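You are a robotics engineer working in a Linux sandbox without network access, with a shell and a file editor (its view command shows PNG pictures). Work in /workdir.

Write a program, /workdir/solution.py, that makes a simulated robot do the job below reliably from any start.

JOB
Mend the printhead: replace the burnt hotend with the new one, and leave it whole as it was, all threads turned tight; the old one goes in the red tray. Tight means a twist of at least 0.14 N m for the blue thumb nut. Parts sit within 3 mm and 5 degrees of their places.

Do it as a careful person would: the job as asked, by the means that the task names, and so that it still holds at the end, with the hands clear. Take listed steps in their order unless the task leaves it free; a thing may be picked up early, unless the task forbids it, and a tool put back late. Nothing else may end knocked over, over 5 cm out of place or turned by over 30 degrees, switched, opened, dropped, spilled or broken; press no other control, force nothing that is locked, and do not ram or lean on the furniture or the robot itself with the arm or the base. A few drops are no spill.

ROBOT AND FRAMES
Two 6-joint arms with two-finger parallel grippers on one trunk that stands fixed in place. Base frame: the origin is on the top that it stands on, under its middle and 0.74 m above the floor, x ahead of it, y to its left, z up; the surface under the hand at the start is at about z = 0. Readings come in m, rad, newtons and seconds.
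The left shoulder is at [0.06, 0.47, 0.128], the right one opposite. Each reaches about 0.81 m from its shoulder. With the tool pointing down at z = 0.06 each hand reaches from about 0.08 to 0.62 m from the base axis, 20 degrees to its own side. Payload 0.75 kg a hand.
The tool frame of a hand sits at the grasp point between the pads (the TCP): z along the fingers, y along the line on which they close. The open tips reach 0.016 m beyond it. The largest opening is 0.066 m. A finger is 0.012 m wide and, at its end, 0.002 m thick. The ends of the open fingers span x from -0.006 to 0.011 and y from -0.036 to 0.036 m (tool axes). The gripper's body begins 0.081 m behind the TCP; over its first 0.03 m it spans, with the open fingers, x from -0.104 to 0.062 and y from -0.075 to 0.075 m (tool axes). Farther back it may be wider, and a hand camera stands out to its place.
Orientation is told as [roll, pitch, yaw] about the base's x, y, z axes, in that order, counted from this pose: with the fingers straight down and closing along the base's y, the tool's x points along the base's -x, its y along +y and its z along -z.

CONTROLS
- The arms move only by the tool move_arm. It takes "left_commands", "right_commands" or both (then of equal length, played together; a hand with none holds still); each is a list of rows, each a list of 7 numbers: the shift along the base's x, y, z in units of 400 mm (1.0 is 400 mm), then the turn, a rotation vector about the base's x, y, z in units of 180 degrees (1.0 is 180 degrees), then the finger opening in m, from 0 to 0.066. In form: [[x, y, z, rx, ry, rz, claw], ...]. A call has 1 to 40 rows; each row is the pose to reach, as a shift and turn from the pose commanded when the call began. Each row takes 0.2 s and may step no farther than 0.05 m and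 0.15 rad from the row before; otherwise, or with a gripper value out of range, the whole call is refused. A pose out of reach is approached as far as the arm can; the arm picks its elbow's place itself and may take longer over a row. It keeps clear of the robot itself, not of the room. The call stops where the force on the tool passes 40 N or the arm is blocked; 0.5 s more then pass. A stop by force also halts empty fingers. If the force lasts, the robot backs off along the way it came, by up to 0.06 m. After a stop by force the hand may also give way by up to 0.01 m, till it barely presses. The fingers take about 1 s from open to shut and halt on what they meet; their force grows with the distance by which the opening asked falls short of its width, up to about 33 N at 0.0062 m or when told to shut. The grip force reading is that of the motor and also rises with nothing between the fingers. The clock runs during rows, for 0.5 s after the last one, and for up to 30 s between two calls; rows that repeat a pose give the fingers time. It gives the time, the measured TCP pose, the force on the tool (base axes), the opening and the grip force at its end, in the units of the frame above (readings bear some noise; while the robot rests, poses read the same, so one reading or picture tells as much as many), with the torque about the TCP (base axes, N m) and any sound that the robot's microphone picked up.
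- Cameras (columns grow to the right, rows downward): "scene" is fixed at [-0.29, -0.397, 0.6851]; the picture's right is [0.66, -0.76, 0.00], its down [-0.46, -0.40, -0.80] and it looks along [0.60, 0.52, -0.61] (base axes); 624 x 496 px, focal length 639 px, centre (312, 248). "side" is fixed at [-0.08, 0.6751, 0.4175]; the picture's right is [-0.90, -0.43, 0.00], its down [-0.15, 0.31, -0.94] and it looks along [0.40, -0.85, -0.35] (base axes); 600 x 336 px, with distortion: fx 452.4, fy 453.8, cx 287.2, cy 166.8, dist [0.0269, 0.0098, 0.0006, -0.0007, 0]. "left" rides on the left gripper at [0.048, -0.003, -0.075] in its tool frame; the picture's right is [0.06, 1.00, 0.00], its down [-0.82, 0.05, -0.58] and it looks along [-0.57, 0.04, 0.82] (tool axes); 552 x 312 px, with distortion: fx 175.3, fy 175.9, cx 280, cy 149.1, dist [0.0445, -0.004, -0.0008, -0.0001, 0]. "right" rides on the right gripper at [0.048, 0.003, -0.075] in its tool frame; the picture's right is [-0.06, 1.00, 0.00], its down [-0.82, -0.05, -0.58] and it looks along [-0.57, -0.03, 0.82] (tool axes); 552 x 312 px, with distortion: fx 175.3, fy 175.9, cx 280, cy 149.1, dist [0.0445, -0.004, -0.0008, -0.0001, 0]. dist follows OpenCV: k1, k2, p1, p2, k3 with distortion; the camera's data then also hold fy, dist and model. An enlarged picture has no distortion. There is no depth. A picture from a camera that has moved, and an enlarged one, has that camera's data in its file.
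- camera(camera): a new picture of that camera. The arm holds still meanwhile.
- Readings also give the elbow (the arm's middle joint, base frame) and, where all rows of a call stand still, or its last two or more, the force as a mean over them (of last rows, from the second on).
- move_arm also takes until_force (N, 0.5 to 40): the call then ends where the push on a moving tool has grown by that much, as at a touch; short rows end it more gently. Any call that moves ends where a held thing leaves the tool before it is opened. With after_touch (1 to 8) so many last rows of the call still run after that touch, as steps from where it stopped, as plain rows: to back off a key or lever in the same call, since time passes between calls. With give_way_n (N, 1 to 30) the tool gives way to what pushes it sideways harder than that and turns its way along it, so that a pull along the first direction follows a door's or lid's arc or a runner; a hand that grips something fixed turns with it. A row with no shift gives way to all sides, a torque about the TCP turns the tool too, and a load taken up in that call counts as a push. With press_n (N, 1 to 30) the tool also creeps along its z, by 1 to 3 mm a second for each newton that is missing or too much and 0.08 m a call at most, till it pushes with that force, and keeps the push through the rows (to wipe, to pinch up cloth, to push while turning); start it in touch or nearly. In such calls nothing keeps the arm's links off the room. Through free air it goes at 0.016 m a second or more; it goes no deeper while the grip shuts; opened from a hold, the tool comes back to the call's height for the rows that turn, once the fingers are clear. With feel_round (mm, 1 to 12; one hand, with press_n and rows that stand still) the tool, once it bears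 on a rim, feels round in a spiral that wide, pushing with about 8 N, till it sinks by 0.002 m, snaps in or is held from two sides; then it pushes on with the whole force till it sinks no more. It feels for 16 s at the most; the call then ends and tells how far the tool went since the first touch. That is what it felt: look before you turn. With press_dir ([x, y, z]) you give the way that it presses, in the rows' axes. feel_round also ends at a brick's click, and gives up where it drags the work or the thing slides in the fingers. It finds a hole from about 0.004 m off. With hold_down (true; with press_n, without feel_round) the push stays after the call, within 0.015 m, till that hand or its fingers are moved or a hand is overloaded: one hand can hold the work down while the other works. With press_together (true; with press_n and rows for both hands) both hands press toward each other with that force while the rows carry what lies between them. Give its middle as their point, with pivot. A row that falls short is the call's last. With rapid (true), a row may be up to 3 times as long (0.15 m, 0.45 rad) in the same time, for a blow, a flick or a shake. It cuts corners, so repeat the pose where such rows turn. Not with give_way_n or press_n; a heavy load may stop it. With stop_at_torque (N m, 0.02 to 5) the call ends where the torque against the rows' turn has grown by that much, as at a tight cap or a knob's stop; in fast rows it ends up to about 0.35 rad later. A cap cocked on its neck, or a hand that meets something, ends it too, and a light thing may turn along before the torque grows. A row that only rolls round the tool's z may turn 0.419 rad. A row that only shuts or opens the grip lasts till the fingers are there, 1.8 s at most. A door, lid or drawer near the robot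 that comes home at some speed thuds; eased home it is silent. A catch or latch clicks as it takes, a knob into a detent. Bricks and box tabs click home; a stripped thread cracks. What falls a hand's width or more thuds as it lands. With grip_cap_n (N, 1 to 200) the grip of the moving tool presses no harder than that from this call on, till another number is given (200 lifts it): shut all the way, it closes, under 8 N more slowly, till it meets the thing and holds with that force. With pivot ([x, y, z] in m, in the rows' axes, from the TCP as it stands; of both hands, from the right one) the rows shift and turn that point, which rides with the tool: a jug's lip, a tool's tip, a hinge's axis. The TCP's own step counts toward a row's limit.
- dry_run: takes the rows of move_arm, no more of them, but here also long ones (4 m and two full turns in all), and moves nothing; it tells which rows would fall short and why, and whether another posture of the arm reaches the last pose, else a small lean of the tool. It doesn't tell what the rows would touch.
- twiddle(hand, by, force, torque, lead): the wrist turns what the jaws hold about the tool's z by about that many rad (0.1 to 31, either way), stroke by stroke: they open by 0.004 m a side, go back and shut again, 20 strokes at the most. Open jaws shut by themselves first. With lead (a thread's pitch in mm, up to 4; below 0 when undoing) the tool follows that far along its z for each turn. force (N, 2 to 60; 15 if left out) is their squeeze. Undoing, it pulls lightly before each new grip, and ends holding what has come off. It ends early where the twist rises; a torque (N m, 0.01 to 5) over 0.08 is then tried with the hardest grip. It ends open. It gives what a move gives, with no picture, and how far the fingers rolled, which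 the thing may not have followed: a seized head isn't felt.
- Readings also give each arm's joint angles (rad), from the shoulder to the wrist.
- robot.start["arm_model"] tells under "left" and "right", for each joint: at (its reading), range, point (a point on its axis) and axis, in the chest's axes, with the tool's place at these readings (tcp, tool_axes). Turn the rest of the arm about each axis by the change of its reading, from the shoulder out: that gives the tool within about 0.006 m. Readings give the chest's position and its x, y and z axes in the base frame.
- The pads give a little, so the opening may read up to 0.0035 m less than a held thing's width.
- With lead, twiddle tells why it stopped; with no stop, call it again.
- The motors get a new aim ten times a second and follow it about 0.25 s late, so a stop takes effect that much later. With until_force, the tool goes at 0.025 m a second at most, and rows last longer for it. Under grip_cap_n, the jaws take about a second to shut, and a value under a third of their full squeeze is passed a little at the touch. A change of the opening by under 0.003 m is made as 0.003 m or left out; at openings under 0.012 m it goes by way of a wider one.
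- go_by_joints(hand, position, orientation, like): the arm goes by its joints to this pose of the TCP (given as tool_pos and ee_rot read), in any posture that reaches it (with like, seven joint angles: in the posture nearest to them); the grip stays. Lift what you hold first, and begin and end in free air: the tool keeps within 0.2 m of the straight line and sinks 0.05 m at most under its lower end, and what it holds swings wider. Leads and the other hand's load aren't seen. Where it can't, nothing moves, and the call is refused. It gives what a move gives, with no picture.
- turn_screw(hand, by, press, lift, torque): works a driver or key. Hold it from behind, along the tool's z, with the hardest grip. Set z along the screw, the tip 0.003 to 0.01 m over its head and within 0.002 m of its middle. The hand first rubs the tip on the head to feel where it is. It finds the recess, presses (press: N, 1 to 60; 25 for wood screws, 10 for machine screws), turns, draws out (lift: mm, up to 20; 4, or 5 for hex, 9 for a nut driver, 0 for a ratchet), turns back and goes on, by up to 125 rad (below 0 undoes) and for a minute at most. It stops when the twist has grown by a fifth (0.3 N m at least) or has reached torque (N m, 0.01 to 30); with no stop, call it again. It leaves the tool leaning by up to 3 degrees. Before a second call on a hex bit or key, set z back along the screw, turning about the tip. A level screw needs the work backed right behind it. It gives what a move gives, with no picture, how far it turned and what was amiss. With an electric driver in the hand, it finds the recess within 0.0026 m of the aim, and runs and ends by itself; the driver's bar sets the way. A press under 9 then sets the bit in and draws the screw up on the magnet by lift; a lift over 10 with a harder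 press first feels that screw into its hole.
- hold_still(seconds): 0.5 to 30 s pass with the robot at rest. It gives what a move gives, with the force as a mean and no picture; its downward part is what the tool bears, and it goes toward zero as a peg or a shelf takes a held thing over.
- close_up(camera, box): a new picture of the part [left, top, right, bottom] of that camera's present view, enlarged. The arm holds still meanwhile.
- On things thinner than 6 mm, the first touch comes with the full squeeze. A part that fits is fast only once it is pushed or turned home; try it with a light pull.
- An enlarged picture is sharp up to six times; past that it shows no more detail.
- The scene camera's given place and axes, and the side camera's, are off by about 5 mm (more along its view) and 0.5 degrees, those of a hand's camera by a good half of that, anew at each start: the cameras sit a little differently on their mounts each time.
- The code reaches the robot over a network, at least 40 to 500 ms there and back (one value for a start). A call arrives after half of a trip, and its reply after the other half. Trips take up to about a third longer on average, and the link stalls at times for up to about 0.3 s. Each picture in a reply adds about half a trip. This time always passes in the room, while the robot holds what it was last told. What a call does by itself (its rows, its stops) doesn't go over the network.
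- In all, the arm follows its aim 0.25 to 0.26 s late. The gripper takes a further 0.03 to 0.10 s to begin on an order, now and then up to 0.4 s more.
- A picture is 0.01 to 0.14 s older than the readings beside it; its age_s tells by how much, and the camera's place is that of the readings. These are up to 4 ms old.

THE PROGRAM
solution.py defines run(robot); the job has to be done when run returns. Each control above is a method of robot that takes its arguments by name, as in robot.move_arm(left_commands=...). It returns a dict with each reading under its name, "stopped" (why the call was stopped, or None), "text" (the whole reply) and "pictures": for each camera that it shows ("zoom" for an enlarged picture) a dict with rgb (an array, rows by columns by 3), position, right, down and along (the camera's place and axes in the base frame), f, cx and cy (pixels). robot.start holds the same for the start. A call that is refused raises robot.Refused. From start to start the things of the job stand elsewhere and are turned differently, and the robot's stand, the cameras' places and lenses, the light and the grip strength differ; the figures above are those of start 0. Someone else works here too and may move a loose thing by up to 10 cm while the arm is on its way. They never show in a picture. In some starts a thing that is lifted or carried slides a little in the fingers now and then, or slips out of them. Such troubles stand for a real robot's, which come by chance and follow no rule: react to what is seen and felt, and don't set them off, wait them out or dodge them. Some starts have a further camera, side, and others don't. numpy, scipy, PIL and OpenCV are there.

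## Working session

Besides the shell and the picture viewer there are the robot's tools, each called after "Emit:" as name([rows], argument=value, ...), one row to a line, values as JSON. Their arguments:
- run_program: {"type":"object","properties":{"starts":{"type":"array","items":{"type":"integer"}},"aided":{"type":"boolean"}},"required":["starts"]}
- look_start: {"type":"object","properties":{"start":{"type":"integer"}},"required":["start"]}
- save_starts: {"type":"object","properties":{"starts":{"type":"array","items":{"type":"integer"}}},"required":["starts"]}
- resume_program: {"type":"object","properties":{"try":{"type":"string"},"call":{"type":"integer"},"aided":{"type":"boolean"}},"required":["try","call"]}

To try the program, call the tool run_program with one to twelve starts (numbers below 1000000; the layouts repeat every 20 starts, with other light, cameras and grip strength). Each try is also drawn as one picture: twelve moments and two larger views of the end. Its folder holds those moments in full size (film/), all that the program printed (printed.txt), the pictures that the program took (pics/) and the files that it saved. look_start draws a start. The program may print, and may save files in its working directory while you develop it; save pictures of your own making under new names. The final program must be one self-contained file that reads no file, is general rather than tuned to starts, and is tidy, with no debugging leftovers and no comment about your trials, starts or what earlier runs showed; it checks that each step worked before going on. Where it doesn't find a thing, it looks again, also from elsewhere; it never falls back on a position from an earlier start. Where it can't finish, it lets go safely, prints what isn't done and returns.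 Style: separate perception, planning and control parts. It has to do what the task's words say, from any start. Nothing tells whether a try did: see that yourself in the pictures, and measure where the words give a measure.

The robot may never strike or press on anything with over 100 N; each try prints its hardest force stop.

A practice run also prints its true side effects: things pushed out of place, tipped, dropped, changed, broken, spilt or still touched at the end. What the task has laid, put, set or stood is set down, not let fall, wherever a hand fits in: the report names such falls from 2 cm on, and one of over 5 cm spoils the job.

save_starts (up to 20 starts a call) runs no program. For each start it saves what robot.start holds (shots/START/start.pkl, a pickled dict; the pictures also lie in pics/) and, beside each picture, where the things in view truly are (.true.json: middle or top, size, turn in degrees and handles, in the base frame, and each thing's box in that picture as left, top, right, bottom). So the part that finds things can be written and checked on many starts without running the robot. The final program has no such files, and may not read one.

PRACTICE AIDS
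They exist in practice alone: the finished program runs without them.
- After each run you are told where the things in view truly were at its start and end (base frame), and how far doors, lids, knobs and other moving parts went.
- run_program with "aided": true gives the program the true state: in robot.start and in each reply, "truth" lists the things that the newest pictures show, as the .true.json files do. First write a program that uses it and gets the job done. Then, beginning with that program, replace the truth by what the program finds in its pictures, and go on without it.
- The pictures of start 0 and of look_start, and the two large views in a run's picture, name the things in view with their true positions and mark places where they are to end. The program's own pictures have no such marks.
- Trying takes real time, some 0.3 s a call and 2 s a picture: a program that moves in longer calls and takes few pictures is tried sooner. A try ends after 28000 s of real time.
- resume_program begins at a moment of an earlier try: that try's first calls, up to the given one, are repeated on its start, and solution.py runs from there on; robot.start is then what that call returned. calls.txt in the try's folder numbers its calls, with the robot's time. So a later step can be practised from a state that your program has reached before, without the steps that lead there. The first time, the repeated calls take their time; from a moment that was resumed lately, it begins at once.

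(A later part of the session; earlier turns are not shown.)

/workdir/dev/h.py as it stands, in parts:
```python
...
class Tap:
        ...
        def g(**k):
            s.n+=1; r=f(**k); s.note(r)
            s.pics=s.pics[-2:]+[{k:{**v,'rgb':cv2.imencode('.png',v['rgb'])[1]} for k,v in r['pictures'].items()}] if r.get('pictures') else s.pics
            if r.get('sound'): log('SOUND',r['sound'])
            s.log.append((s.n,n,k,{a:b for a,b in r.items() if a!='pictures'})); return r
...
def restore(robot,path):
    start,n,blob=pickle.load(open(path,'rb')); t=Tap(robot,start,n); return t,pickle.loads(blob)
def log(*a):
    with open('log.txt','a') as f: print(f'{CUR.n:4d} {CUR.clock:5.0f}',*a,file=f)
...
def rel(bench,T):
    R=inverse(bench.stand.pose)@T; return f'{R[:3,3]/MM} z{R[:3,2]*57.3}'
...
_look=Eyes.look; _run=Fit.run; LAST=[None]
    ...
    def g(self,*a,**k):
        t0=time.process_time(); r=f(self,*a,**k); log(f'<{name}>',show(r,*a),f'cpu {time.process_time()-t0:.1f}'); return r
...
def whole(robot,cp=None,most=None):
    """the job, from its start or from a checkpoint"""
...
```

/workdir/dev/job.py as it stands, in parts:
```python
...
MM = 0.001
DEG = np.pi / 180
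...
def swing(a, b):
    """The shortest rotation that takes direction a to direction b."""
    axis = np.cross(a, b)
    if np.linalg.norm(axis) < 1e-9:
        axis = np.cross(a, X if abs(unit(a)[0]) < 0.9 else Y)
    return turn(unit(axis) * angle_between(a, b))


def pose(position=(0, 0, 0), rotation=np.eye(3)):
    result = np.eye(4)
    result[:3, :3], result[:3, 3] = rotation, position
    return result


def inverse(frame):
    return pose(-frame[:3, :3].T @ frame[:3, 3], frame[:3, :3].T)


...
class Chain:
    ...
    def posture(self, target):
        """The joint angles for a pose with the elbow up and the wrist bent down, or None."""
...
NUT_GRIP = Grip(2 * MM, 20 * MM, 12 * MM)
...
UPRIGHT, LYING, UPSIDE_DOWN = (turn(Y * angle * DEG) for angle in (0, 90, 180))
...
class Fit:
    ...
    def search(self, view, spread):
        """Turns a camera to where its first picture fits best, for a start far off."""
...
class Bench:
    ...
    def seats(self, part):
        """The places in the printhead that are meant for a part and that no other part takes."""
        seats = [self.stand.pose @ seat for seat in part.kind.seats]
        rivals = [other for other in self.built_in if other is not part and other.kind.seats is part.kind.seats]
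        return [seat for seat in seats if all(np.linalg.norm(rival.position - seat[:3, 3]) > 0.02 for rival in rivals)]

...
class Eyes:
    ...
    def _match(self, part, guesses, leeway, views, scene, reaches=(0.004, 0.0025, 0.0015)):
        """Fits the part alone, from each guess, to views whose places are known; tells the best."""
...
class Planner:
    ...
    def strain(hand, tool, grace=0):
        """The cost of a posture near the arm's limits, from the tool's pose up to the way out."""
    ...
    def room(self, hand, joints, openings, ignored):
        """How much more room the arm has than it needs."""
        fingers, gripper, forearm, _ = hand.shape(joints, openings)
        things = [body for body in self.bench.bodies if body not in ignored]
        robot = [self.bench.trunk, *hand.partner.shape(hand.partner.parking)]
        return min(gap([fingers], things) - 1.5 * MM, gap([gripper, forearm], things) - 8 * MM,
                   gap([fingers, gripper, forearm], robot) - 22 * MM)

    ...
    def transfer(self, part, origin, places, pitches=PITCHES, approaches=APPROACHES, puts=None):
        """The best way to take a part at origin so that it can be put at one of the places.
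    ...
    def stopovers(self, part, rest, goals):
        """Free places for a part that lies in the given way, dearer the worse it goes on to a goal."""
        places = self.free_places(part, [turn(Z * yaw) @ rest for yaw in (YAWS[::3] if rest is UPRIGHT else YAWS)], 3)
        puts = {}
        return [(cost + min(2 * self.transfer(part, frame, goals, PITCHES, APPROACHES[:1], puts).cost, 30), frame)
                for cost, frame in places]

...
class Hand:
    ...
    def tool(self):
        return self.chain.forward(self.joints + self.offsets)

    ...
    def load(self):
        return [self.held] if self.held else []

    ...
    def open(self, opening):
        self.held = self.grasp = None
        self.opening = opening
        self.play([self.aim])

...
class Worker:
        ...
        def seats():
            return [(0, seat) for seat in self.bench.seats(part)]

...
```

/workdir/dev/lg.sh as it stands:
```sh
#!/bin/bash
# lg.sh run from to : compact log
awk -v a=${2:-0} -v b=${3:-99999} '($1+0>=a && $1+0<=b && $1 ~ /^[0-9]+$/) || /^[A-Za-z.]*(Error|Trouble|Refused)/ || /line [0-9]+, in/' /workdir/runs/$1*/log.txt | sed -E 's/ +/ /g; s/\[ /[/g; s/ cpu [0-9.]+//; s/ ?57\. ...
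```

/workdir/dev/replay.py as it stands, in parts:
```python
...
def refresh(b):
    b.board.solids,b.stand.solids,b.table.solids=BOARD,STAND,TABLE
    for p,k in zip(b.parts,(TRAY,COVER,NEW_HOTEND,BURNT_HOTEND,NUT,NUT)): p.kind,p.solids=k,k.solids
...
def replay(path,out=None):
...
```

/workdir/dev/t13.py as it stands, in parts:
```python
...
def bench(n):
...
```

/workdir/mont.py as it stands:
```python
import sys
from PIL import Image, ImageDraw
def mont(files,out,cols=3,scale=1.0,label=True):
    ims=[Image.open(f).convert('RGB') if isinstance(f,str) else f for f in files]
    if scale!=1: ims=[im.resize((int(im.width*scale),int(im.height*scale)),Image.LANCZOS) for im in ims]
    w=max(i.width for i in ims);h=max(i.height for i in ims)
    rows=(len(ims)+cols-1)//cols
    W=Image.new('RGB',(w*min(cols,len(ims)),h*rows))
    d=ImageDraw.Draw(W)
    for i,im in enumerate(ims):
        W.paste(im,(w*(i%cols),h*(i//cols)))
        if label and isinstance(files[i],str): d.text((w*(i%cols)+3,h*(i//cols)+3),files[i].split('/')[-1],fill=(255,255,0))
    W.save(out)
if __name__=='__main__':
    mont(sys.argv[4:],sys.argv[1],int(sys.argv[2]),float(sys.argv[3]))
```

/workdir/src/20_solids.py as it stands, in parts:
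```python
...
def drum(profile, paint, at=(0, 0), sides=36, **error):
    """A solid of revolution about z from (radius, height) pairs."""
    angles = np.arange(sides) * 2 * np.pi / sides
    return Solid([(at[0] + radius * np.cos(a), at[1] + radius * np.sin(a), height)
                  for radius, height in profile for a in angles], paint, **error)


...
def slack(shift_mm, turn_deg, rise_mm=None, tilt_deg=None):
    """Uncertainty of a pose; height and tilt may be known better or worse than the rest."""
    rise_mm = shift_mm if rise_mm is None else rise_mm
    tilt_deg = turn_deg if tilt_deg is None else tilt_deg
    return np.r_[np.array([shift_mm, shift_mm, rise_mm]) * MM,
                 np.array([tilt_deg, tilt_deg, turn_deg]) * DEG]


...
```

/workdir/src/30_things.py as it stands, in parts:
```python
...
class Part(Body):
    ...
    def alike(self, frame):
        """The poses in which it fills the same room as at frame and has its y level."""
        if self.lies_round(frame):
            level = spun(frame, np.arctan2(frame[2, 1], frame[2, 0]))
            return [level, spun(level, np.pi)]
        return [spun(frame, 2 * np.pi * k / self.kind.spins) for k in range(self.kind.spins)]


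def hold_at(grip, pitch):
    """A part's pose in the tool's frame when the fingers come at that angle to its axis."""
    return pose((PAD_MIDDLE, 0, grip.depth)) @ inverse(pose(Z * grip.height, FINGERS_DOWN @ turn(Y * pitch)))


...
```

```bash
cd /workdir
cp -r src src_027; grep -h "TROUBLE" runs/027*/log.txt | cut -c1-70; dev/lg.sh 027_start0 305 500 | cut -c1-160
```

```text
 295   406 TROUBLE the burnt hotend is not where it was expected
 318   433 TROUBLE the new hotend is not where it was expected
 470   605 TROUBLE the new hotend catches on its way in
 729   903 TROUBLE neither hand can move the thumb nut
 385   624 TROUBLE the new hotend is not where it was expected
 389   632 TROUBLE the new hotend is not where it was expected
 392   632 TROUBLE the new hotend is not where it was expected
 395   632 TROUBLE the new hotend is not where it was expected
 299   456 TROUBLE the burnt hotend is not where it was expected
 300   375 TROUBLE the burnt hotend is not where it was expected
 319   398 TROUBLE the burnt hotend is not where it was expected
 383   474 TROUBLE the new hotend is not where it was expected
 305 416 <find_seated> burnt hotend False
 308 416 <find> burnt hotend scene True [269.4 -199.1 26.9] [57.3 -0.8 -0. ]
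 308 416 == build_in new hotend
 314 416 <reach> left new hotend lean 40 wrist az 80 cam down open 30
 318 433 TROUBLE the new hotend is not where it was expected
 318 433 l (227/294) corr 1.8 | new hotend [(0/108)/(0/92)] at [-79. 113.4 10.9] z[9.5 56.5 0. ] T[-36 107 11] y-33 t90 tool [21.6 -2.5 48.2] w30.0
 323 441 <gone> new hotend
 328 441 <find_seated> new hotend False
 330 441 <find> new hotend scene True [251.3 121.1 22.9] [31.8 47.7 -0. ]
 330 441 == build_in new hotend
 336 441 <reach> left new hotend lean 20 wrist az 71 cam up open 45
 340 468 l (286/319) corr 2.4 | new hotend [(110/118)/(88/88)] at [-34.7 108.3 11. ] z[31.7 47.8 0. ] T[-36 107 11] y-33 t90 tool [1.6 4.3 54. ] w45.1
 344 471 l (277/288) corr 0.9 | new hotend [(124/134)/(88/88)] at [-35. 108.1 11.2] z[31.6 47.8 0.1] T[-36 107 11] y-33 t90 tool [11.5 4.9 17.1] w45.1
 351 478 l (227/277) corr 0.7 | new hotend [(88/98)/(55/55)] at [-36.5 109.7 27. ] z[18.2 54.3 0.4] T[-37 109 27] y-16 t90 tool [12.7 0.2 14.2] w20.4
 355 485 l (381/466) corr 1.4 | new hotend [(93/100)/(48/50)] at [-12.2 105.3 62.9] z[57.3 -0.9 -0.3] T[-13 104 63] y-89 t91 tool [12.4 0. 14.8] w20.4
 360 490 l (311/384) corr 0.9 | new hotend [(94/99)/(43/45)] at [-11.3 108.2 17. ] z[57.3 -0.6 0.1] T[-12 107 17] y-89 t90 tool [12.1 0. 14.9] w20.4
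 364 494 l (265/332) corr 0.7 | new hotend [(97/100)/(42/43)] at [-10.5 108. 10.7] z[57.3 -0.5 0.4] T[-12 107 11] y-89 t90 tool [12.1 -0.1 14.8] w20.4
 369 499 l (346/398) corr 0.8 | new hotend [(111/116)/(77/78)] at [-11. 108.1 10.8] z[57.3 0.9 -0. ] T[-12 108 11] y-89 t90 tool [1.2 -1.4 43.2] w34.4
 376 505 <reach> left new hotend lean 40 wrist az 1 cam down open 36
 380 516 l (382/453) corr 1.1 | new hotend [(113/113)/(84/86)] at [-10.7 108.2 10.6] z[57.3 0.9 -0. ] T[-12 108 11] y-89 t90 tool [21.6 1.9 46.6] w34.4
 384 520 l (218/261) corr 0.5 | new hotend [(108/109)/(69/69)] at [-10.8 108.3 10.7] z[57.3 1. -0.1] T[-12 108 11] y-89 t90 tool [-2.2 -0.9 21.7] w34.4
 393 529 l (251/288) corr 0.6 | new hotend [(63/63)/(43/43)] at [-10.2 108.8 26.5] z[57.3 0.6 0. ] T[-12 108 27] y-88 t90 tool [-5.2 0.1 16.1] w20.4
 398 543 l (338/350) corr 5.6 | new hotend [(66/70)/(26/26)] at [5.1 2.8 117. ] z[-1.2 -1.5] T[5 3 117] y-146 t1 tool [-5.3 0. 16.1] w20.4
 402 547 l (341/361) corr 0.6 | new hotend [(69/70)/(55/55)] at [-0.7 0.3 97.9] z[-0.2 0.3] T[-1 0 97] y-146 t1 tool [-5.2 0.1 16. ] w20.4
 406 550 l (344/379) corr 0.3 | new hotend [(65/69)/(45/45)] at [0.4 0.1 87.2] z[-0. 0.] T[0 0 87] y-146 t1 tool [-5.2 0.1 16. ] w20.4
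 410 554 l (361/407) corr 0.2 | new hotend [(64/72)/(44/44)] at [1.1 0.3 79.8] z[-0. 0.1] T[1 0 79] y-146 t1 tool [-5.2 0.1 16. ] w20.4
 414 557 l (359/420) corr 0.5 | new hotend [(60/69)/(42/43)] at [1.4 0.8 71.4] z[0.1 0.] T[1 0 71] y-146 t1 tool [-5.2 0. 16. ] w20.4
 419 560 l (351/409) corr 0.2 | new hotend [(65/70)/(43/44)] at [-0.4 0.6 70.8] z[0.2 -0.1] T[-1 0 70] y-146 t1 tool [-5.1 0.1 16. ] w20.4
 423 564 l (340/406) corr 0.3 | new hotend [(34/47)/(36/36)] at [-0.3 -1.1 67.7] z[-0.2 1.3] T[0 0 67] y-146 t1 tool [-4.8 0.2 15.8] w20.4
 428 568 l (358/415) corr 0.2 | new hotend [(59/67)/(43/43)] at [-0.2 1. 70.9] z[-0.1 -0.7] T[0 1 70] y-147 t1 tool [-5.1 0.1 15.9] w20.4
 432 570 l (359/419) corr 0.2 | new hotend [(60/69)/(44/44)] at [-0.5 0.3 71.9] z[0.2 -0.6] T[-1 1 71] y-147 t1 tool [-5.1 0. 15.9] w20.4
 436 574 l (341/411) corr 0.1 | new hotend [(34/42)/(27/28)] at [0.7 -1.2 67.8] z[-0.1 0.8] T[1 -1 67] y-147 t1 tool [-4.9 0.1 15.9] w20.4
 441 578 l (350/410) corr 0.1 | new hotend [(60/67)/(44/46)] at [-0.6 -0.1 70.8] z[0.1 -0.7] T[-1 0 70] y-147 t1 tool [-5.1 0.1 15.9] w20.4
 445 582 l (336/406) corr 0.2 | new hotend [(30/43)/(22/22)] at [0.6 -1.1 67.8] z[-0.1 1.] T[0 -1 67] y-147 t1 tool [-4.9 0. 15.8] w20.4
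 450 586 l (349/410) corr 0.0 | new hotend [(66/70)/(46/46)] at [-0.3 0.9 70.4] z[-0.1 -0.4] T[0 1 70] y-147 t1 tool [-5.1 0.1 15.9] w20.4
 456 591 l (353/414) corr 0.3 | new hotend [(57/69)/(42/43)] at [-0. -0.2 71.8] z[-0. -0.4] T[0 0 71] y-147 t1 tool [-5.1 0.1 15.9] w20.4
 460 594 l (333/403) corr 0.4 | new hotend [(32/44)/(22/23)] at [0.7 -1.1 67.8] z[-0.3 0.9] T[1 -1 67] y-147 t1 tool [-4.9 0.1 15.8] w20.4
 465 598 l (354/415) corr 0.3 | new hotend [(58/67)/(43/43)] at [0.7 -0.4 71.7] z[-0.4 -0.5] T[1 0 71] y-147 t0 tool [-5.1 0. 15.9] w20.4
 469 602 l (333/402) corr 0.1 | new hotend [(32/43)/(26/26)] at [0.7 -1.2 67.8] z[-0.3 0.9] T[1 -1 67] y-147 t1 tool [-4.9 0. 15.8] w20.4
 470 605 TROUBLE the new hotend catches on its way in
 474 611 l (158/208) corr 7.7 | new hotend [(57/65)/(52/52)] at [-66.7 382.4 222.7] z[-44.1 1.5 36.6] T[-70 380 223] y113 t50 tool [-5.3 0.1 15.8] w20.4
 481 611 == build_in new hotend
 485 621 l (294/307) corr 6.2 | new hotend [(62/67)/(27/27)] at [2.3 -2.2 119. ] z[-0.7 -0.8] T[2 -2 119] y-147 t0 tool [-5.5 0.1 15.9] w20.4
 489 625 l (363/386) corr 0.2 | new hotend [(63/67)/(52/53)] at [1.3 -0.2 95.2] z[0.1 -0.] T[1 0 95] y-147 t1 tool [-5.4 0.1 15.8] w20.4
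 493 628 l (337/372) corr 0.9 | new hotend [(63/68)/(46/46)] at [-0.1 -0.3 88.9] z[-0.1 0.] T[0 0 89] y-147 t1 tool [-5.4 0.1 15.9] w20.4
 497 632 l (356/407) corr 0.1 | new hotend [(58/64)/(46/46)] at [-0.8 -0.3 78.8] z[0. -0.1] T[-1 0 78] y-147 t1 tool [-5.3 0.1 15.8] w20.4
```

```bash
cd /workdir; dev/lg.sh 027_start0 497 520 | cut -c1-160; cat dev/calls.py; python3 mont.py view/a.png 1 1 runs/027_start0/m0402.jpg runs/027_start0/m0432.jpg runs/027_start0/m0436.jpg
```

```text
 497 632 l (356/407) corr 0.1 | new hotend [(58/64)/(46/46)] at [-0.8 -0.3 78.8] z[0. -0.1] T[-1 0 78] y-147 t1 tool [-5.3 0.1 15.8] w20.4
 501 635 l (353/414) corr 0.6 | new hotend [(58/68)/(42/44)] at [-0.5 -0.4 70.4] z[0.1 0.] T[0 0 70] y-147 t1 tool [-5.2 0.2 15.8] w20.4
 505 638 l (343/408) corr 0.8 | new hotend [(28/37)/(16/16)] at [0.1 -0.5 63.7] z[0.1 0.4] T[0 0 63] y-147 t1 tool [-5.1 0.1 15.7] w20.4
 509 641 l (337/402) corr 0.4 | new hotend [(29/33)/(15/15)] at [0.6 -0.4 63.1] z[0.1 0.9] T[1 0 62] y-147 t1 tool [-5. 0. 15.8] w20.4
 514 646 l (376/426) corr 0.5 | new hotend [(61/65)/(54/54)] at [0.3 -0.4 62.8] z[0.1 0.6] T[1 0 62] y-147 t0 tool [-27.7 -0.8 37.7] w34.4
 514 646 == build_in fan cover
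 520 654 <reach> left fan cover lean 15 wrist az 88 cam up open 66
import pickle,glob,sys,numpy as np
np.set_printoptions(precision=1,suppress=True,linewidth=200)
d=glob.glob(f'/workdir/runs/{sys.argv[1]}*')[0]; h=sys.argv[2]; a,b=int(sys.argv[3]),int(sys.argv[4])
for n,name,k,r in pickle.load(open(d+'/log.pkl','rb')):
    if a<=n<=b and h+'_tool_pos' in r:
        print(n,name[:4],len(k.get(h+'_commands',[])),np.array(r[h+'_tool_pos'])*1e3,np.array(r[h+'_ee_rot'])*57.3,'F',r[h+'_wrist_force'],'T',r[h+'_torque'],'w %.1f'%(r[h+'_width']*1e3),r[h+'_grasp_force'],(r['stopped'] or '')[:60],r.get('sound') or '')
```

View /workdir/view/a.png

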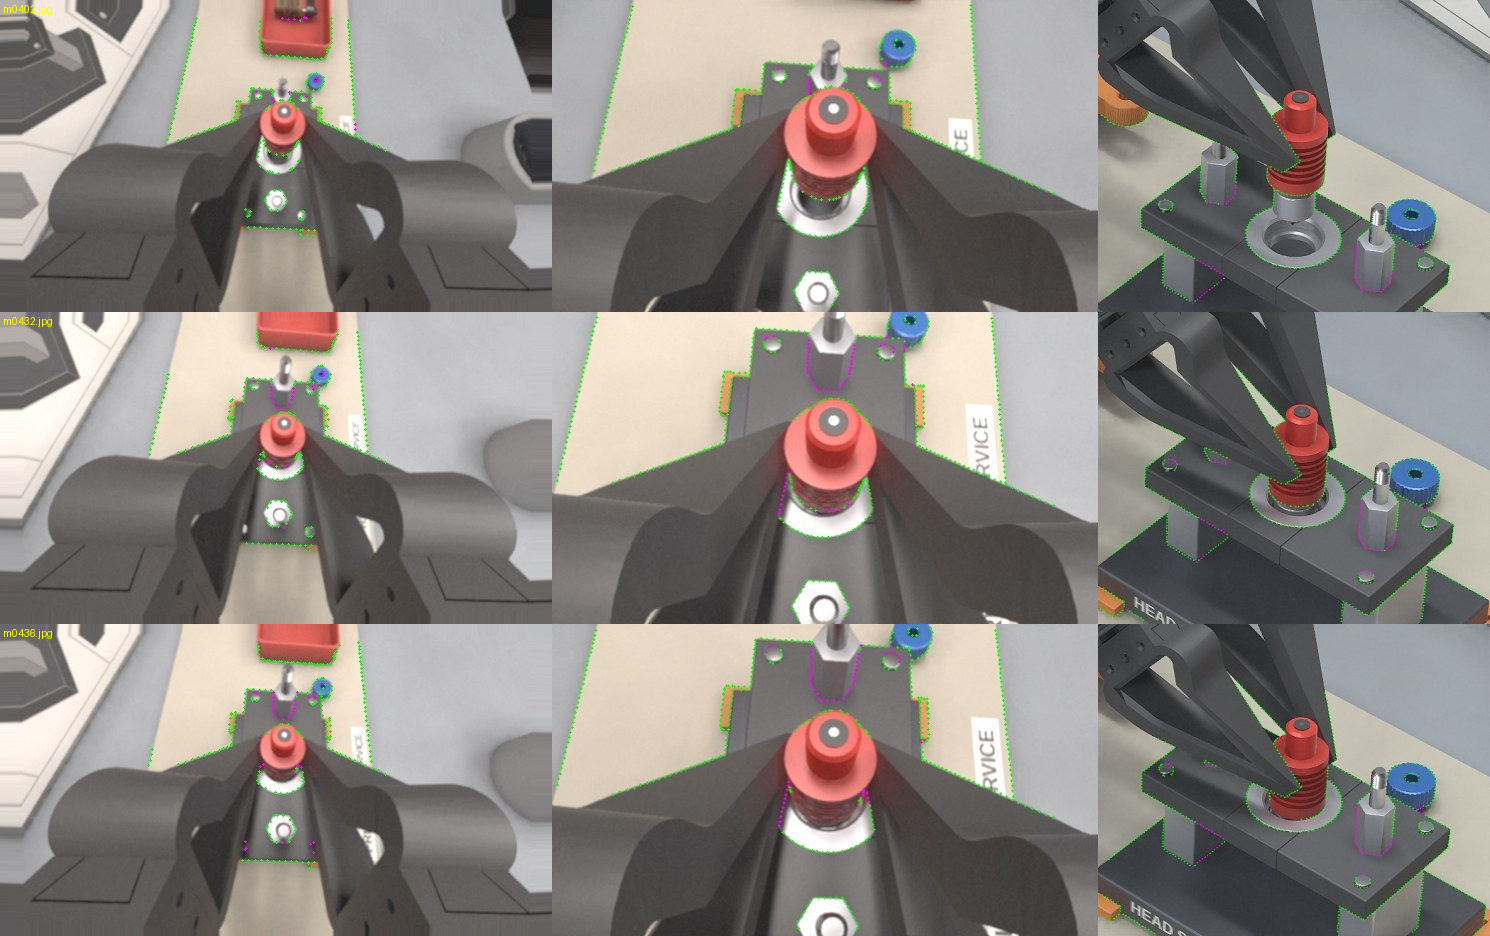

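```bash
cd /workdir; dev/lg.sh 027_start0 284 304 | cut -c1-150; dev/lg.sh 027_start0 524 800 | cut -c1-150 | sed -E 's/^ *([0-9]+) [0-9]+ ([lr]) \([0-9/]+\) corr [0-9.]+ \| /\1 \2 /'
```

```text
 286 398 r (84/94) corr 2.0 | burnt hotend [(61/80)/(60/105)] at [-14.2 -204.7 21.3] z[57.3 -0.3 0.8] T[-13 -205 21] y-140 t89 tool [-7.8 0.1 16.4] w2
 290 402 r (48/56) corr 0.7 | burnt hotend [(52/62)/(52/107)] at [-16.3 -204.8 14.7] z[57.3 0.2 0.1] T[-15 -205 15] y-100 t90 tool [-7.8 0. 16.3] w20.
 295 406 TROUBLE the burnt hotend is not where it was expected
 295 406 r (145/155) corr 0.5 | burnt hotend [(4/135)/(5/136)] at [-16.5 -204.9 14.7] z[57.3 0.1 0.1] T[-15 -212 15] y-90 t90 tool [10. -3.5 40.6] w34
 304 416 <gone> burnt hotend
524 l fan cover [(353/374)/(219/240)] at [54.8 172. 14.4] z[0.2 0.2] T[54 172 15] y-90 t0 tool [-10.9 -7.2 47. ] w66.1
528 l fan cover [(368/410)/(192/204)] at [54.8 171.9 14.5] z[0.3 0.2] T[54 172 15] y-90 t0 tool [0.8 -0.1 14.9] w66.1
534 l fan cover [(370/390)/(188/196)] at [52. 174. 30.7] z[1.3 -0.5] T[51 174 31] y-90 t1 tool [2.1 0.1 10. ] w53.2
538 l fan cover [(363/386)/(118/123)] at [5. 1.5 122.5] z[0.5 -0.4] T[5 1 123] y-90 t1 tool [2. 0.2 10.1] w53.2
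542 l fan cover [(363/388)/(163/171)] at [0.9 1.2 103.5] z[0.3 -0.1] T[1 1 104] y-89 t1 tool [2. 0.2 10.1] w53.2
546 l fan cover [(358/380)/(165/173)] at [0.3 -0.7 96.1] z[0. 0.2] T[0 -1 96] y-89 t1 tool [2. 0.2 10. ] w53.2
550 l fan cover [(350/373)/(192/199)] at [0.1 0.7 85.4] z[-0.1 -0.1] T[0 1 85] y-89 t1 tool [2. 0.1 10. ] w53.2
554 l fan cover [(338/365)/(188/195)] at [0.1 -0.2 75.6] z[-0.2 0.1] T[0 0 76] y-89 t1 tool [2. 0.1 9.9] w53.2
559 l fan cover [(314/329)/(212/222)] at [0.1 -0.1 75.4] z[0.2 0.2] T[0 0 76] y-89 t0 tool [-3.6 -0.9 39.2] w66.1
 559 697 == screw_on nut
 564 704 <reach> right nut lean 3 wrist az -119 cam down open 34
568 r nut [(126/126)/(71/71)] at [-43.2 -104.1 6.7] z[-2.5 -1.8] T[-43 -105 7] y-101 t0 tool [-3.8 -0.7 54.5] w34.4
572 r nut [(138/138)/(67/69)] at [-43.4 -104.3 7.1] z[-3.1 -1.2] T[-43 -105 7] y-101 t0 tool [5.6 -2.2 15.8] w34.4
578 r nut [(89/95)/(39/42)] at [-44.6 -104.8 23.7] z[-3.9 -2.6] T[-44 -105 23] y-101 t1 tool [2.3 -0.1 13.4] w19.6
582 r nut [(82/89)/(23/25)] at [-3.2 -40.6 132.7] z[-2.4 -0.2] T[-3 -41 133] y79 t5 tool [1.9 0.1 13.8] w19.6
587 r nut [(86/95)/(32/32)] at [-1.8 -37.6 109.2] z[0.6 2.] T[-1 -38 109] y120 t2 tool [1.8 -0.1 14.2] w19.6
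591 r nut [(92/95)/(38/38)] at [-0.7 -36.3 104.1] z[-0.4 -0.3] T[0 -36 104] y120 t4 tool [1.7 -0. 14.4] w19.6
598 r nut [(93/97)/(32/32)] at [-0. -37.4 105.9] z[-0.7 -0.2] T[0 -37 106] y120 t4 tool [1.8 -0.1 14.4] w19.6
602 r nut [(85/95)/(36/37)] at [-0.2 -38.2 102.3] z[-0.7 -0.8] T[0 -38 102] y120 t0 tool [1.6 -0.2 14.4] w19.6
606 r nut [(84/96)/(20/21)] at [0.2 -38.3 101.4] z[-0.8 -0.8] T[0 -38 101] y140 t0 tool [1.7 0.1 14.4] w19.6
610 r nut [(84/95)/(22/23)] at [0.1 -38.3 101.4] z[-0.8 -0.7] T[0 -38 101] y140 t0 tool [1.7 0. 14.5] w19.6
616 r nut [(122/131)/(69/69)] at [0.1 -38.1 101.3] z[-0.9 -0.6] T[0 -38 101] y140 t0 tool [1.9 0.2 15.6] w33.6
 625 779 <wind> 1.5 fr 0.08 6 5 10 13 -> 0.06
630 r nut [(125/134)/(67/67)] at [0.1 -38.2 100.5] z[-0.9 -0.5] T[0 -38 101] y165 t0 tool [1.7 0.3 15. ] w34.4
 643 802 <wind> 1.5 fr 0.08 6 7 7 9 -> 0.02
648 r nut [(123/133)/(67/68)] at [-0.1 -38.2 99.6] z[-1. -0.5] T[0 -38 100] y-174 t0 tool [0.9 1.1 19.4] w33.6
 655 819 <wind> 1.5 fr 0.07 8 5 5 9 -> 0.02
660 r nut [(129/133)/(64/66)] at [-0. -38.2 98.7] z[-1. -0.5] T[0 -38 99] y-150 t0 tool [3.2 -1. 13.1] w34.4
 666 834 <wind> 1.5 fr 0.08 6 9 9 9 -> 0.02
671 r nut [(125/133)/(68/69)] at [0.1 -38.1 97.7] z[-1.1 -0.4] T[0 -38 98] y-128 t0 tool [1.3 0.1 16.2] w33.6
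 697 865 <wind> 0.25 fr 0.08 6 9 11 9 6 13 6 9 8 9 7 9 7 9 6 8 9 10 7 8 8 10 10 14 -> 0.07
702 r nut [(130/134)/(68/69)] at [0.1 -38.1 96.8] z[-1.1 -0.3] T[0 -38 97] y-104 t0 tool [4. -0.6 11.7] w34.2
 716 885 <wind> 0.25 fr 0.08 8 7 10 7 9 9 3 7 20 28 22 -> 0.20
721 r nut [(128/134)/(68/69)] at [0.1 -38.2 96.4] z[-1.1 -0.3] T[0 -38 96] y120 t0 tool [2.7 -0.4 15.1] w34.2
 723 892 <wind> 0.12 fr 0.07 30 -> 0.23
 724 893 == screw_on nut
 729 903 TROUBLE neither hand can move the nut
```

```bash
cd /workdir/dev; cat > cp.py <<'EOF'
from h import *
class Dummy:
    Refused=Exception
    def __init__(s,start): s.start=start
def get(path):
    import replay
    start=pickle.load(open(path,'rb'))[0]; t,w=restore(Dummy(start),path); replay.refresh(w.bench); return w,w.bench,w.planner
EOF
cat > t22.py <<'EOF'
from cp import *
w,b,P=get('../runs/027_start0/cp_724.pkl'); nut=b.nuts[1]; print(rel(b,nut.pose),[p.name for p in b.loose])
goals=[(0,s) for s in b.seats(nut)]
print(P.transfer(nut,nut.pose,goals,[0])[:2], P.transfer(nut,nut.pose,goals)[:2])
pl=P.stopovers(nut,UPRIGHT,goals); print([(round(c,1),rel(b,f)) for c,f in pl][::4])
print(P.transfer(nut,nut.pose,pl)[:2])
for H in w.hands:
  for pitch in (0,15,30):
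    hold=hold_at(NUT_GRIP,pitch*DEG); r=[]
    for f in nut.alike(nut.pose)[::3]:
        T=f@inverse(hold); s=P.strain(H,T); r.append(f'{s:.1f}/{P.room(H,H.chain.posture(T),(.018,.034),[nut])/MM if s<99 else 0:.0f}')
    print(H.side,pitch,*r)
EOF
python3 t22.py; cd ..; dev/lg.sh 027_start11 372 396 | cut -c1-150;  dev/lg.sh 027_start6 290 400 | grep -A1 TROUBLE | cut -c1-150
```

```text
[87.4  3.6  7. ] z[-0.1 -2.3 57.3] ['tray', 'thumb nut', 'burnt hotend']
(inf, None) (inf, None)
[(np.float64(9.0), '[88.4  3.8  7. ] z[-0.1 -0.  57.3]'), (np.float64(30.5), '[ 88.3 -44.2   7. ] z[-0.1 -0.  57.3]'), (np.float64(7.7), '[  28.3 -104.1    6.8] z[-0.1 -0.  57.3]')]
(inf, None)
left 0 inf/0 inf/0 inf/0 inf/0 inf/0 inf/0 inf/0 inf/0
left 15 1.1/-3 inf/0 1.5/-9 inf/0 inf/0 inf/0 inf/0 inf/0
left 30 0.3/-6 0.9/-21 0.7/-21 inf/0 inf/0 inf/0 inf/0 inf/0
right 0 inf/0 inf/0 inf/0 inf/0 inf/0 inf/0 inf/0 inf/0
right 15 inf/0 inf/0 inf/0 1.7/-11 1.4/-6 inf/0 inf/0 inf/0
right 30 inf/0 inf/0 1.2/-21 0.8/-21 0.4/-9 inf/0 inf/0 inf/0
 374 604 r (130/163) corr 0.9 | new hotend [(114/117)/(80/81)] at [74.8 -157.5 10.3] z[0.5 -57.3 -0.2] T[75 -156 11] y-179 t90 tool [-5.5 0.9 19.3] w3
 381 612 r (133/153) corr 1.0 | new hotend [(70/71)/(52/52)] at [73.3 -157.1 27.8] z[0.9 -57.3 -0.1] T[74 -156 28] y-179 t90 tool [-4.7 -0. 15.7] w20.
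 385 624 TROUBLE the new hotend is not where it was expected
 385 624 r (286/295) corr 2.2 | new hotend [(2/70)/(0/83)] at [0.6 0.6 119.3] z[0.2 0.1] T[1 18 122] y8 t38 tool [-6.8 -0.7 16.1] w20.3
 389 632 TROUBLE the new hotend is not where it was expected
 389 632 r (65/66) corr 10.9 | new hotend [(2/71)/(0/43)] at [-8. -469.3 226. ] z[-47.3 -1.2 32.3] T[-24 -468 211] y102 t17 tool [-10.6 8.8 18.5] w20.
 392 632 TROUBLE the new hotend is not where it was expected
 392 632 r (68/68) corr 0.2 | new hotend [(0/71)/(0/58)] at [-8. -469.3 226. ] z[-47.3 -1.2 32.3] T[-24 -468 211] y102 t17 tool [-10.7 8.9 18.3] w20.3
 395 632 TROUBLE the new hotend is not where it was expected
 395 632 r (66/68) corr 0.1 | new hotend [(0/71)/(0/57)] at [-7.9 -469.4 226. ] z[-47.3 -1.2 32.3] T[-24 -468 211] y102 t17 tool [-10.8 9. 18.3] w20.3
 300 375 TROUBLE the burnt hotend is not where it was expected
 300 375 r (103/131) corr 1.1 | burnt hotend [(4/130)/(4/122)] at [-16.4 -204.5 14.7] z[49.5 -28.9 -0.1] T[-19 -209 15] y-120 t90 tool [14.8 0.2 41.7]
--
 319 398 TROUBLE the burnt hotend is not where it was expected
 319 398 r (351/399) corr 5.8 | burnt hotend [(22/77)/(5/14)] at [-0.6 -0.4 67.3] z[-0. 0.] T[-19 -209 15] y-120 t90 tool [-39.7 3.1 36. ] w34.4
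--
 383 474 TROUBLE the new hotend is not where it was expected
 383 474 l (172/191) corr 1.2 | new hotend [(0/111)/(0/75)] at [74.4 215.1 11. ] z[0.1 57.3 -0. ] T[32 264 11] y71 t90 tool [22.1 -0.1 47.8] w34.4
```

```bash
cd /workdir; cat > dev/sup.py <<'EOF'
import re,glob,sys,collections,numpy as np
acc=collections.defaultdict(list); bench=[]
for f in [f for a in sys.argv[1:] for f in glob.glob(f'/workdir/runs/{a}*/log.txt')]:
    for l in open(f):
        m=re.search(r'^ *(\d+).*bench \((\d+), (\d+)\)(?:.*\| (.*?) \[(.*?)\] at)?',l)
        if m:
            tag=f.split('/')[-2].replace('_start','.')+':'+m[1]
            bench.append((int(m[2])/max(int(m[3]),1),int(m[3]),tag))
            if m[4]:
                v=np.array(eval('['+m[5]+']')).sum(0); acc[m[4]].append((v[0]/max(v[1],1),v[1],tag))
for k,v in [*acc.items(),('bench',bench)]:
    v.sort(); print(k,len(v),'median %.2f'%v[len(v)//2][0],' '.join(f'{r:.2f}/{n}@{t}' for r,n,t in [x for x in v if x[0]>0.1][:7]))
EOF
python3 dev/sup.py 027; grep -h "find_seated\|<gone" runs/027_start6/log.txt | cut -c1-80; dev/lg.sh 027_start6 395 620 | cut -c1-140 | sed -E 's/^ *([0-9]+) [0-9]+ ([lr]) \([0-9/]+\) corr [0-9.]+ \| /\1 \2 /; s/\[\([0-9/()]+\)\] at//'
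```

```text
thumb nut 238 median 0.94 0.75/131@027.11:225 0.79/104@027.0:202 0.80/136@027.6:89 0.81/199@027.11:122 0.81/113@027.6:740 0.82/147@027.2:452 0.83/127@027.2:457
fan cover 56 median 0.94 0.78/495@027.11:262 0.86/549@027.11:276 0.89/496@027.11:271 0.89/617@027.11:258 0.90/606@027.2:251 0.90/491@027.11:267 0.91/614@027.0:528
burnt hotend 29 median 0.77 0.30/91@027.6:319 0.53/182@027.2:290 0.56/208@027.11:313 0.56/154@027.2:294 0.58/258@027.11:318 0.59/165@027.6:295 0.62/169@027.0:290
new hotend 91 median 0.96 0.42/125@027.11:399 0.80/65@027.0:445 0.80/199@027.2:323 0.81/67@027.0:460 0.83/53@027.0:505 0.84/69@027.0:469 0.84/63@027.6:480
bench 422 median 0.94 0.60/99@027.11:113 0.71/215@027.6:690 0.74/231@027.11:399 0.76/208@027.0:474 0.76/212@027.6:684 0.77/105@027.11:230 0.77/162@027.6:214
   6     4 <find_seated> new hotend False cpu 0.0
 309   383 <gone> burnt hotend
 310   383 <find_seated> burnt hotend True cpu 0.1
 328   405 <gone> burnt hotend
 329   405 <find_seated> burnt hotend False cpu 0.1
 392   481 <gone> new hotend
 393   481 <find_seated> new hotend False cpu 0.1
 395 481 <find> new hotend scene True [317.4 283.2 22.9] [-54. 19.1 0. ]
 395 481 == build_in new hotend
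 401 481 <reach> left new hotend lean 40 wrist az 176 cam down open 45
405 l new hotend  [33.2 263.7 11.8] z[-54.2 18.7 0.2] T[32 264 11] y71 t90 tool [16.1 -10. 4
409 l new hotend  [33.4 263.7 11.6] z[-54.2 18.5 -0.1] T[32 264 11] y71 t90 tool [-2.7 -7.1 
416 l new hotend  [35.5 265.8 31.1] z[-57.1 4.3 -0.1] T[35 267 30] y93 t89 tool [-5.9 -0. 17.4
420 l new hotend  [-8.8 -3.9 116.7] z[1.2 -0.2] T[-9 -3 116] y-97 t2 tool [-6.1 0. 18.2] w20.5
424 l new hotend  [-0.8 -0.3 97.4] z[-0.1 0.1] T[-1 0 97] y-97 t1 tool [-6. 0. 18.2] w20.5
428 l new hotend  [-1.2 0.2 87.5] z[-0.3 -0.2] T[-1 1 87] y-97 t0 tool [-6. 0. 18.2] w20.5
433 l new hotend  [0.8 -1.4 89.4] z[-0.1 0.8] T[1 -1 89] y-97 t1 tool [-5.9 0. 18.2] w20.5
441 l new hotend  [1.3 -0.3 88.1] z[-0.5 0.3] T[1 0 88] y-97 t0 tool [-5.9 0. 18.2] w20.5
446 l new hotend  [-1.3 0.3 87.4] z[0.4 -0.1] T[-1 1 87] y-97 t1 tool [-5.9 0. 18.2] w20.5
458 l new hotend  [0.3 -0.1 78.8] z[0.1 0.1] T[0 0 78] y-97 t1 tool [-6. 0.1 18.3] w20.5
462 l new hotend  [0.1 -1.4 76.7] z[0.4 0.8] T[0 -1 76] y-97 t1 tool [-5.8 0. 18.1] w20.5
472 l new hotend  [-0.6 0.3 70.5] z[0.4 -0.4] T[-1 1 70] y-97 t1 tool [-5.9 0.1 18. ] w20.5
476 l new hotend  [0.3 -0.6 62.9] z[-0.2 0.8] T[0 0 62] y-97 t0 tool [-5.8 0. 18.2] w20.5
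480 l new hotend  [0.3 -0.6 62.9] z[-0.3 0.9] T[0 0 62] y-98 t0 tool [-5.7 0. 18.2] w20.5
485 l new hotend  [0.2 -0.6 62.8] z[-0.4 0.7] T[0 0 62] y-98 t0 tool [-27.3 -3.4 37.3] w34.6
 485 555 == build_in fan cover
 491 561 <reach> left fan cover lean 15 wrist az 179 cam up open 66
495 l fan cover  [54.5 125.1 14.8] z[0.1 0.3] T[54 125 15] y0 t0 tool [-2.9 -3.3 49.2] w65
499 l fan cover  [54.8 125.2 14.3] z[0.2 0.5] T[54 125 15] y0 t0 tool [0.9 0.4 14. ] w65.9
507 l fan cover  [53.8 125.3 34.2] z[0.1 -0.3] T[53 126 34] y0 t0 tool [2. 0.1 12.1] w53.0
512 l fan cover  [-0. -0.5 126.7] z[-0.4 0.4] T[0 0 127] y-90 t0 tool [1.9 0.1 12.2] w53.0
516 l fan cover  [-0.1 -0.1 103.6] z[0.1 0.] T[0 0 104] y-89 t0 tool [2. 0.1 12.2] w53.0
520 l fan cover  [0.1 -0.5 96.6] z[0. 0.1] T[0 0 97] y-90 t0 tool [2. 0.1 12.1] w53.0
524 l fan cover  [-0.1 0.1 85.8] z[0.1 0.] T[0 0 86] y-90 t0 tool [2. 0.1 12.1] w53.0
528 l fan cover  [0. 0.2 75.5] z[-0. 0.3] T[0 0 76] y-89 t0 tool [1.9 0.1 12.1] w53.0
533 l fan cover  [0.1 0.2 75.5] z[0. 0.1] T[0 0 76] y-89 t0 tool [-3.4 -0.5 38.8] w65.9
 533 609 == screw_on nut
 538 614 <reach> right nut lean 4 wrist az -132 cam down open 34
542 r nut  [-45. -104.1 6.7] z[-1.7 -2.1] T[-44 -104 7] y-81 t0 tool [12.1 1. 54. ] w34.4
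546 r nut  [-45.1 -104.3 7. ] z[-3.3 -1.2] T[-44 -104 7] y-81 t0 tool [3.6 -0.3 15.3] w34.4
551 r nut  [-46.6 -106.8 25. ] z[-4.7 -2.5 57. ] T[-46 -107 24] y-81 t1 tool [2.9 -0.1 14.7] w
555 r nut  [-2.7 -42.6 129.6] z[-0.8 1.] T[-2 -42 129] y104 t4 tool [2. 0. 15.9] w19.8
560 r nut  [-2.7 -36.9 111.4] z[-0.5 0.5] T[-2 -36 111] y156 t3 tool [2.1 -0.1 15.9] w19.8
564 r nut  [-1.2 -37.7 106.4] z[-0.3 -0.1] T[-1 -37 106] y156 t3 tool [2.1 -0.1 16.1] w19.8
570 r nut  [-0.1 -38.1 106.5] z[-0.9 -0.5] T[0 -38 107] y156 t3 tool [2.1 -0.1 16.1] w19.8
574 r nut  [-0.2 -38.1 102.4] z[-0.3 -0.4] T[0 -38 102] y156 t0 tool [2.2 -0.2 16.3] w19.8
578 r nut  [-0. -38.2 101.4] z[-0. 0.] T[0 -38 101] y178 t0 tool [2.3 0. 16. ] w19.6
582 r nut  [-0.1 -38.3 101.4] z[0.2 0.3] T[0 -38 102] y178 t0 tool [2.3 0. 16.1] w19.6
588 r nut  [-0. -38.2 101.7] z[0.1 0.2] T[0 -38 101] y178 t0 tool [2.8 0. 16.4] w33.6
 597 677 <wind> 1.5 fr 0.06 6 7 6 11 -> 0.04
602 r nut  [-0.1 -38.1 100.7] z[0. 0.3] T[0 -38 101] y-158 t0 tool [3.1 1.2 11.8] w34.4
 610 692 <wind> 1.5 fr 0.05 5 5 8 6 -> 0.02
615 r nut  [-0. -38.1 99.8] z[-0.1 0.3] T[0 -38 100] y-135 t0 tool [3.5 0.7 14.9] w33.6
 620 706 <wind> 1.5 fr 0.05 14 8 4 7 -> 0.08
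```

```bash
cd /workdir/dev; cat > t23.py <<'EOF'
from replay import *
import glob,re
paths=[]
for f in sorted(glob.glob('../runs/027*/log.txt')):
    L=[l for l in open(f) if 'thumb nut [' in l and re.search(r' t0 tool',l)]
    paths+=[f"{os.path.dirname(f)}/looks/{int(l.split()[0]):04d}.pkl" for l in L[::9]]
def model(r=10.25,top=6.5,low=-2.5,bore=3,berr=0.25,ch=(0.3,1.0),top_ch=((10.25,4.9),(9.95,5.9),(9.4,6.5)),err=0.3):
    return [drum([(r-ch[0],low),(r,low+ch[1]),*top_ch],"blue",error=err),rod(6.5,(-6.5,-2.5),"blue"),*(rod(bore,(s*6.5,s*6.55),"bore",sides=20,error=berr) for s in BOTH)]
data=[]
for p in paths:
    e,hand,part,lee=load(p)
    try: h._look(e,hand,part,lee)
    except Trouble: continue
    f=h.LAST[0]; data.append((e,hand,part,f))
print(len(data))
def test(tag,solids):
    out=[]
    for e,hand,part,f in data:
        part.solids=solids; g=pose(part.position,hand.tool[:3,:3]@FINGERS_DOWN); g=pose(part.position,swing(g[:3,2],Z)@g[:3,:3])
        m=e._match(part,[g],slack(1.5,6),f.views,f.bodies,(0.002,0.0015,0.0015)); v=g[:3,:3].T@m.pose[:3,2]*57.3
        out.append([v[0],v[1],m.good/m.total])
    out=np.array(out); print(tag,'tilt mean',out.mean(0)[:2],'sd',out.std(0)[:2],'sup %.2f'%out[:,2].mean(),flush=True)
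test('now',model()); test('nobore',model(berr=3)); test('low-2',model(low=-2)); test('low-3',model(low=-3)); test('bore2.6',model(bore=2.6));test('bore3.4',model(bore=3.4))
test('flat top',model(top_ch=((10.25,5.9),(9.8,6.5)))); test('r10',model(r=10,top_ch=((10,5.5),(9.4,6.5))))
EOF
python3 t23.py
```

```text
19
now tilt mean [-1.9  0.3] sd [2.  1.3] sup 0.94
nobore tilt mean [0.  0.1] sd [1.3 1.1] sup 0.94
low-2 tilt mean [-1.8  0.5] sd [2.2 1.5] sup 0.95
low-3 tilt mean [-1.9  0.3] sd [1.6 0.8] sup 0.95
bore2.6 tilt mean [-0.4  0.4] sd [1.6 1.4] sup 0.93
bore3.4 tilt mean [-0.3  0.8] sd [1.  1.2] sup 0.95
flat top tilt mean [-1.5  0.3] sd [1.1 0.7] sup 0.95
r10 tilt mean [-1.9  0.6] sd [2.3 2.1] sup 0.95
```

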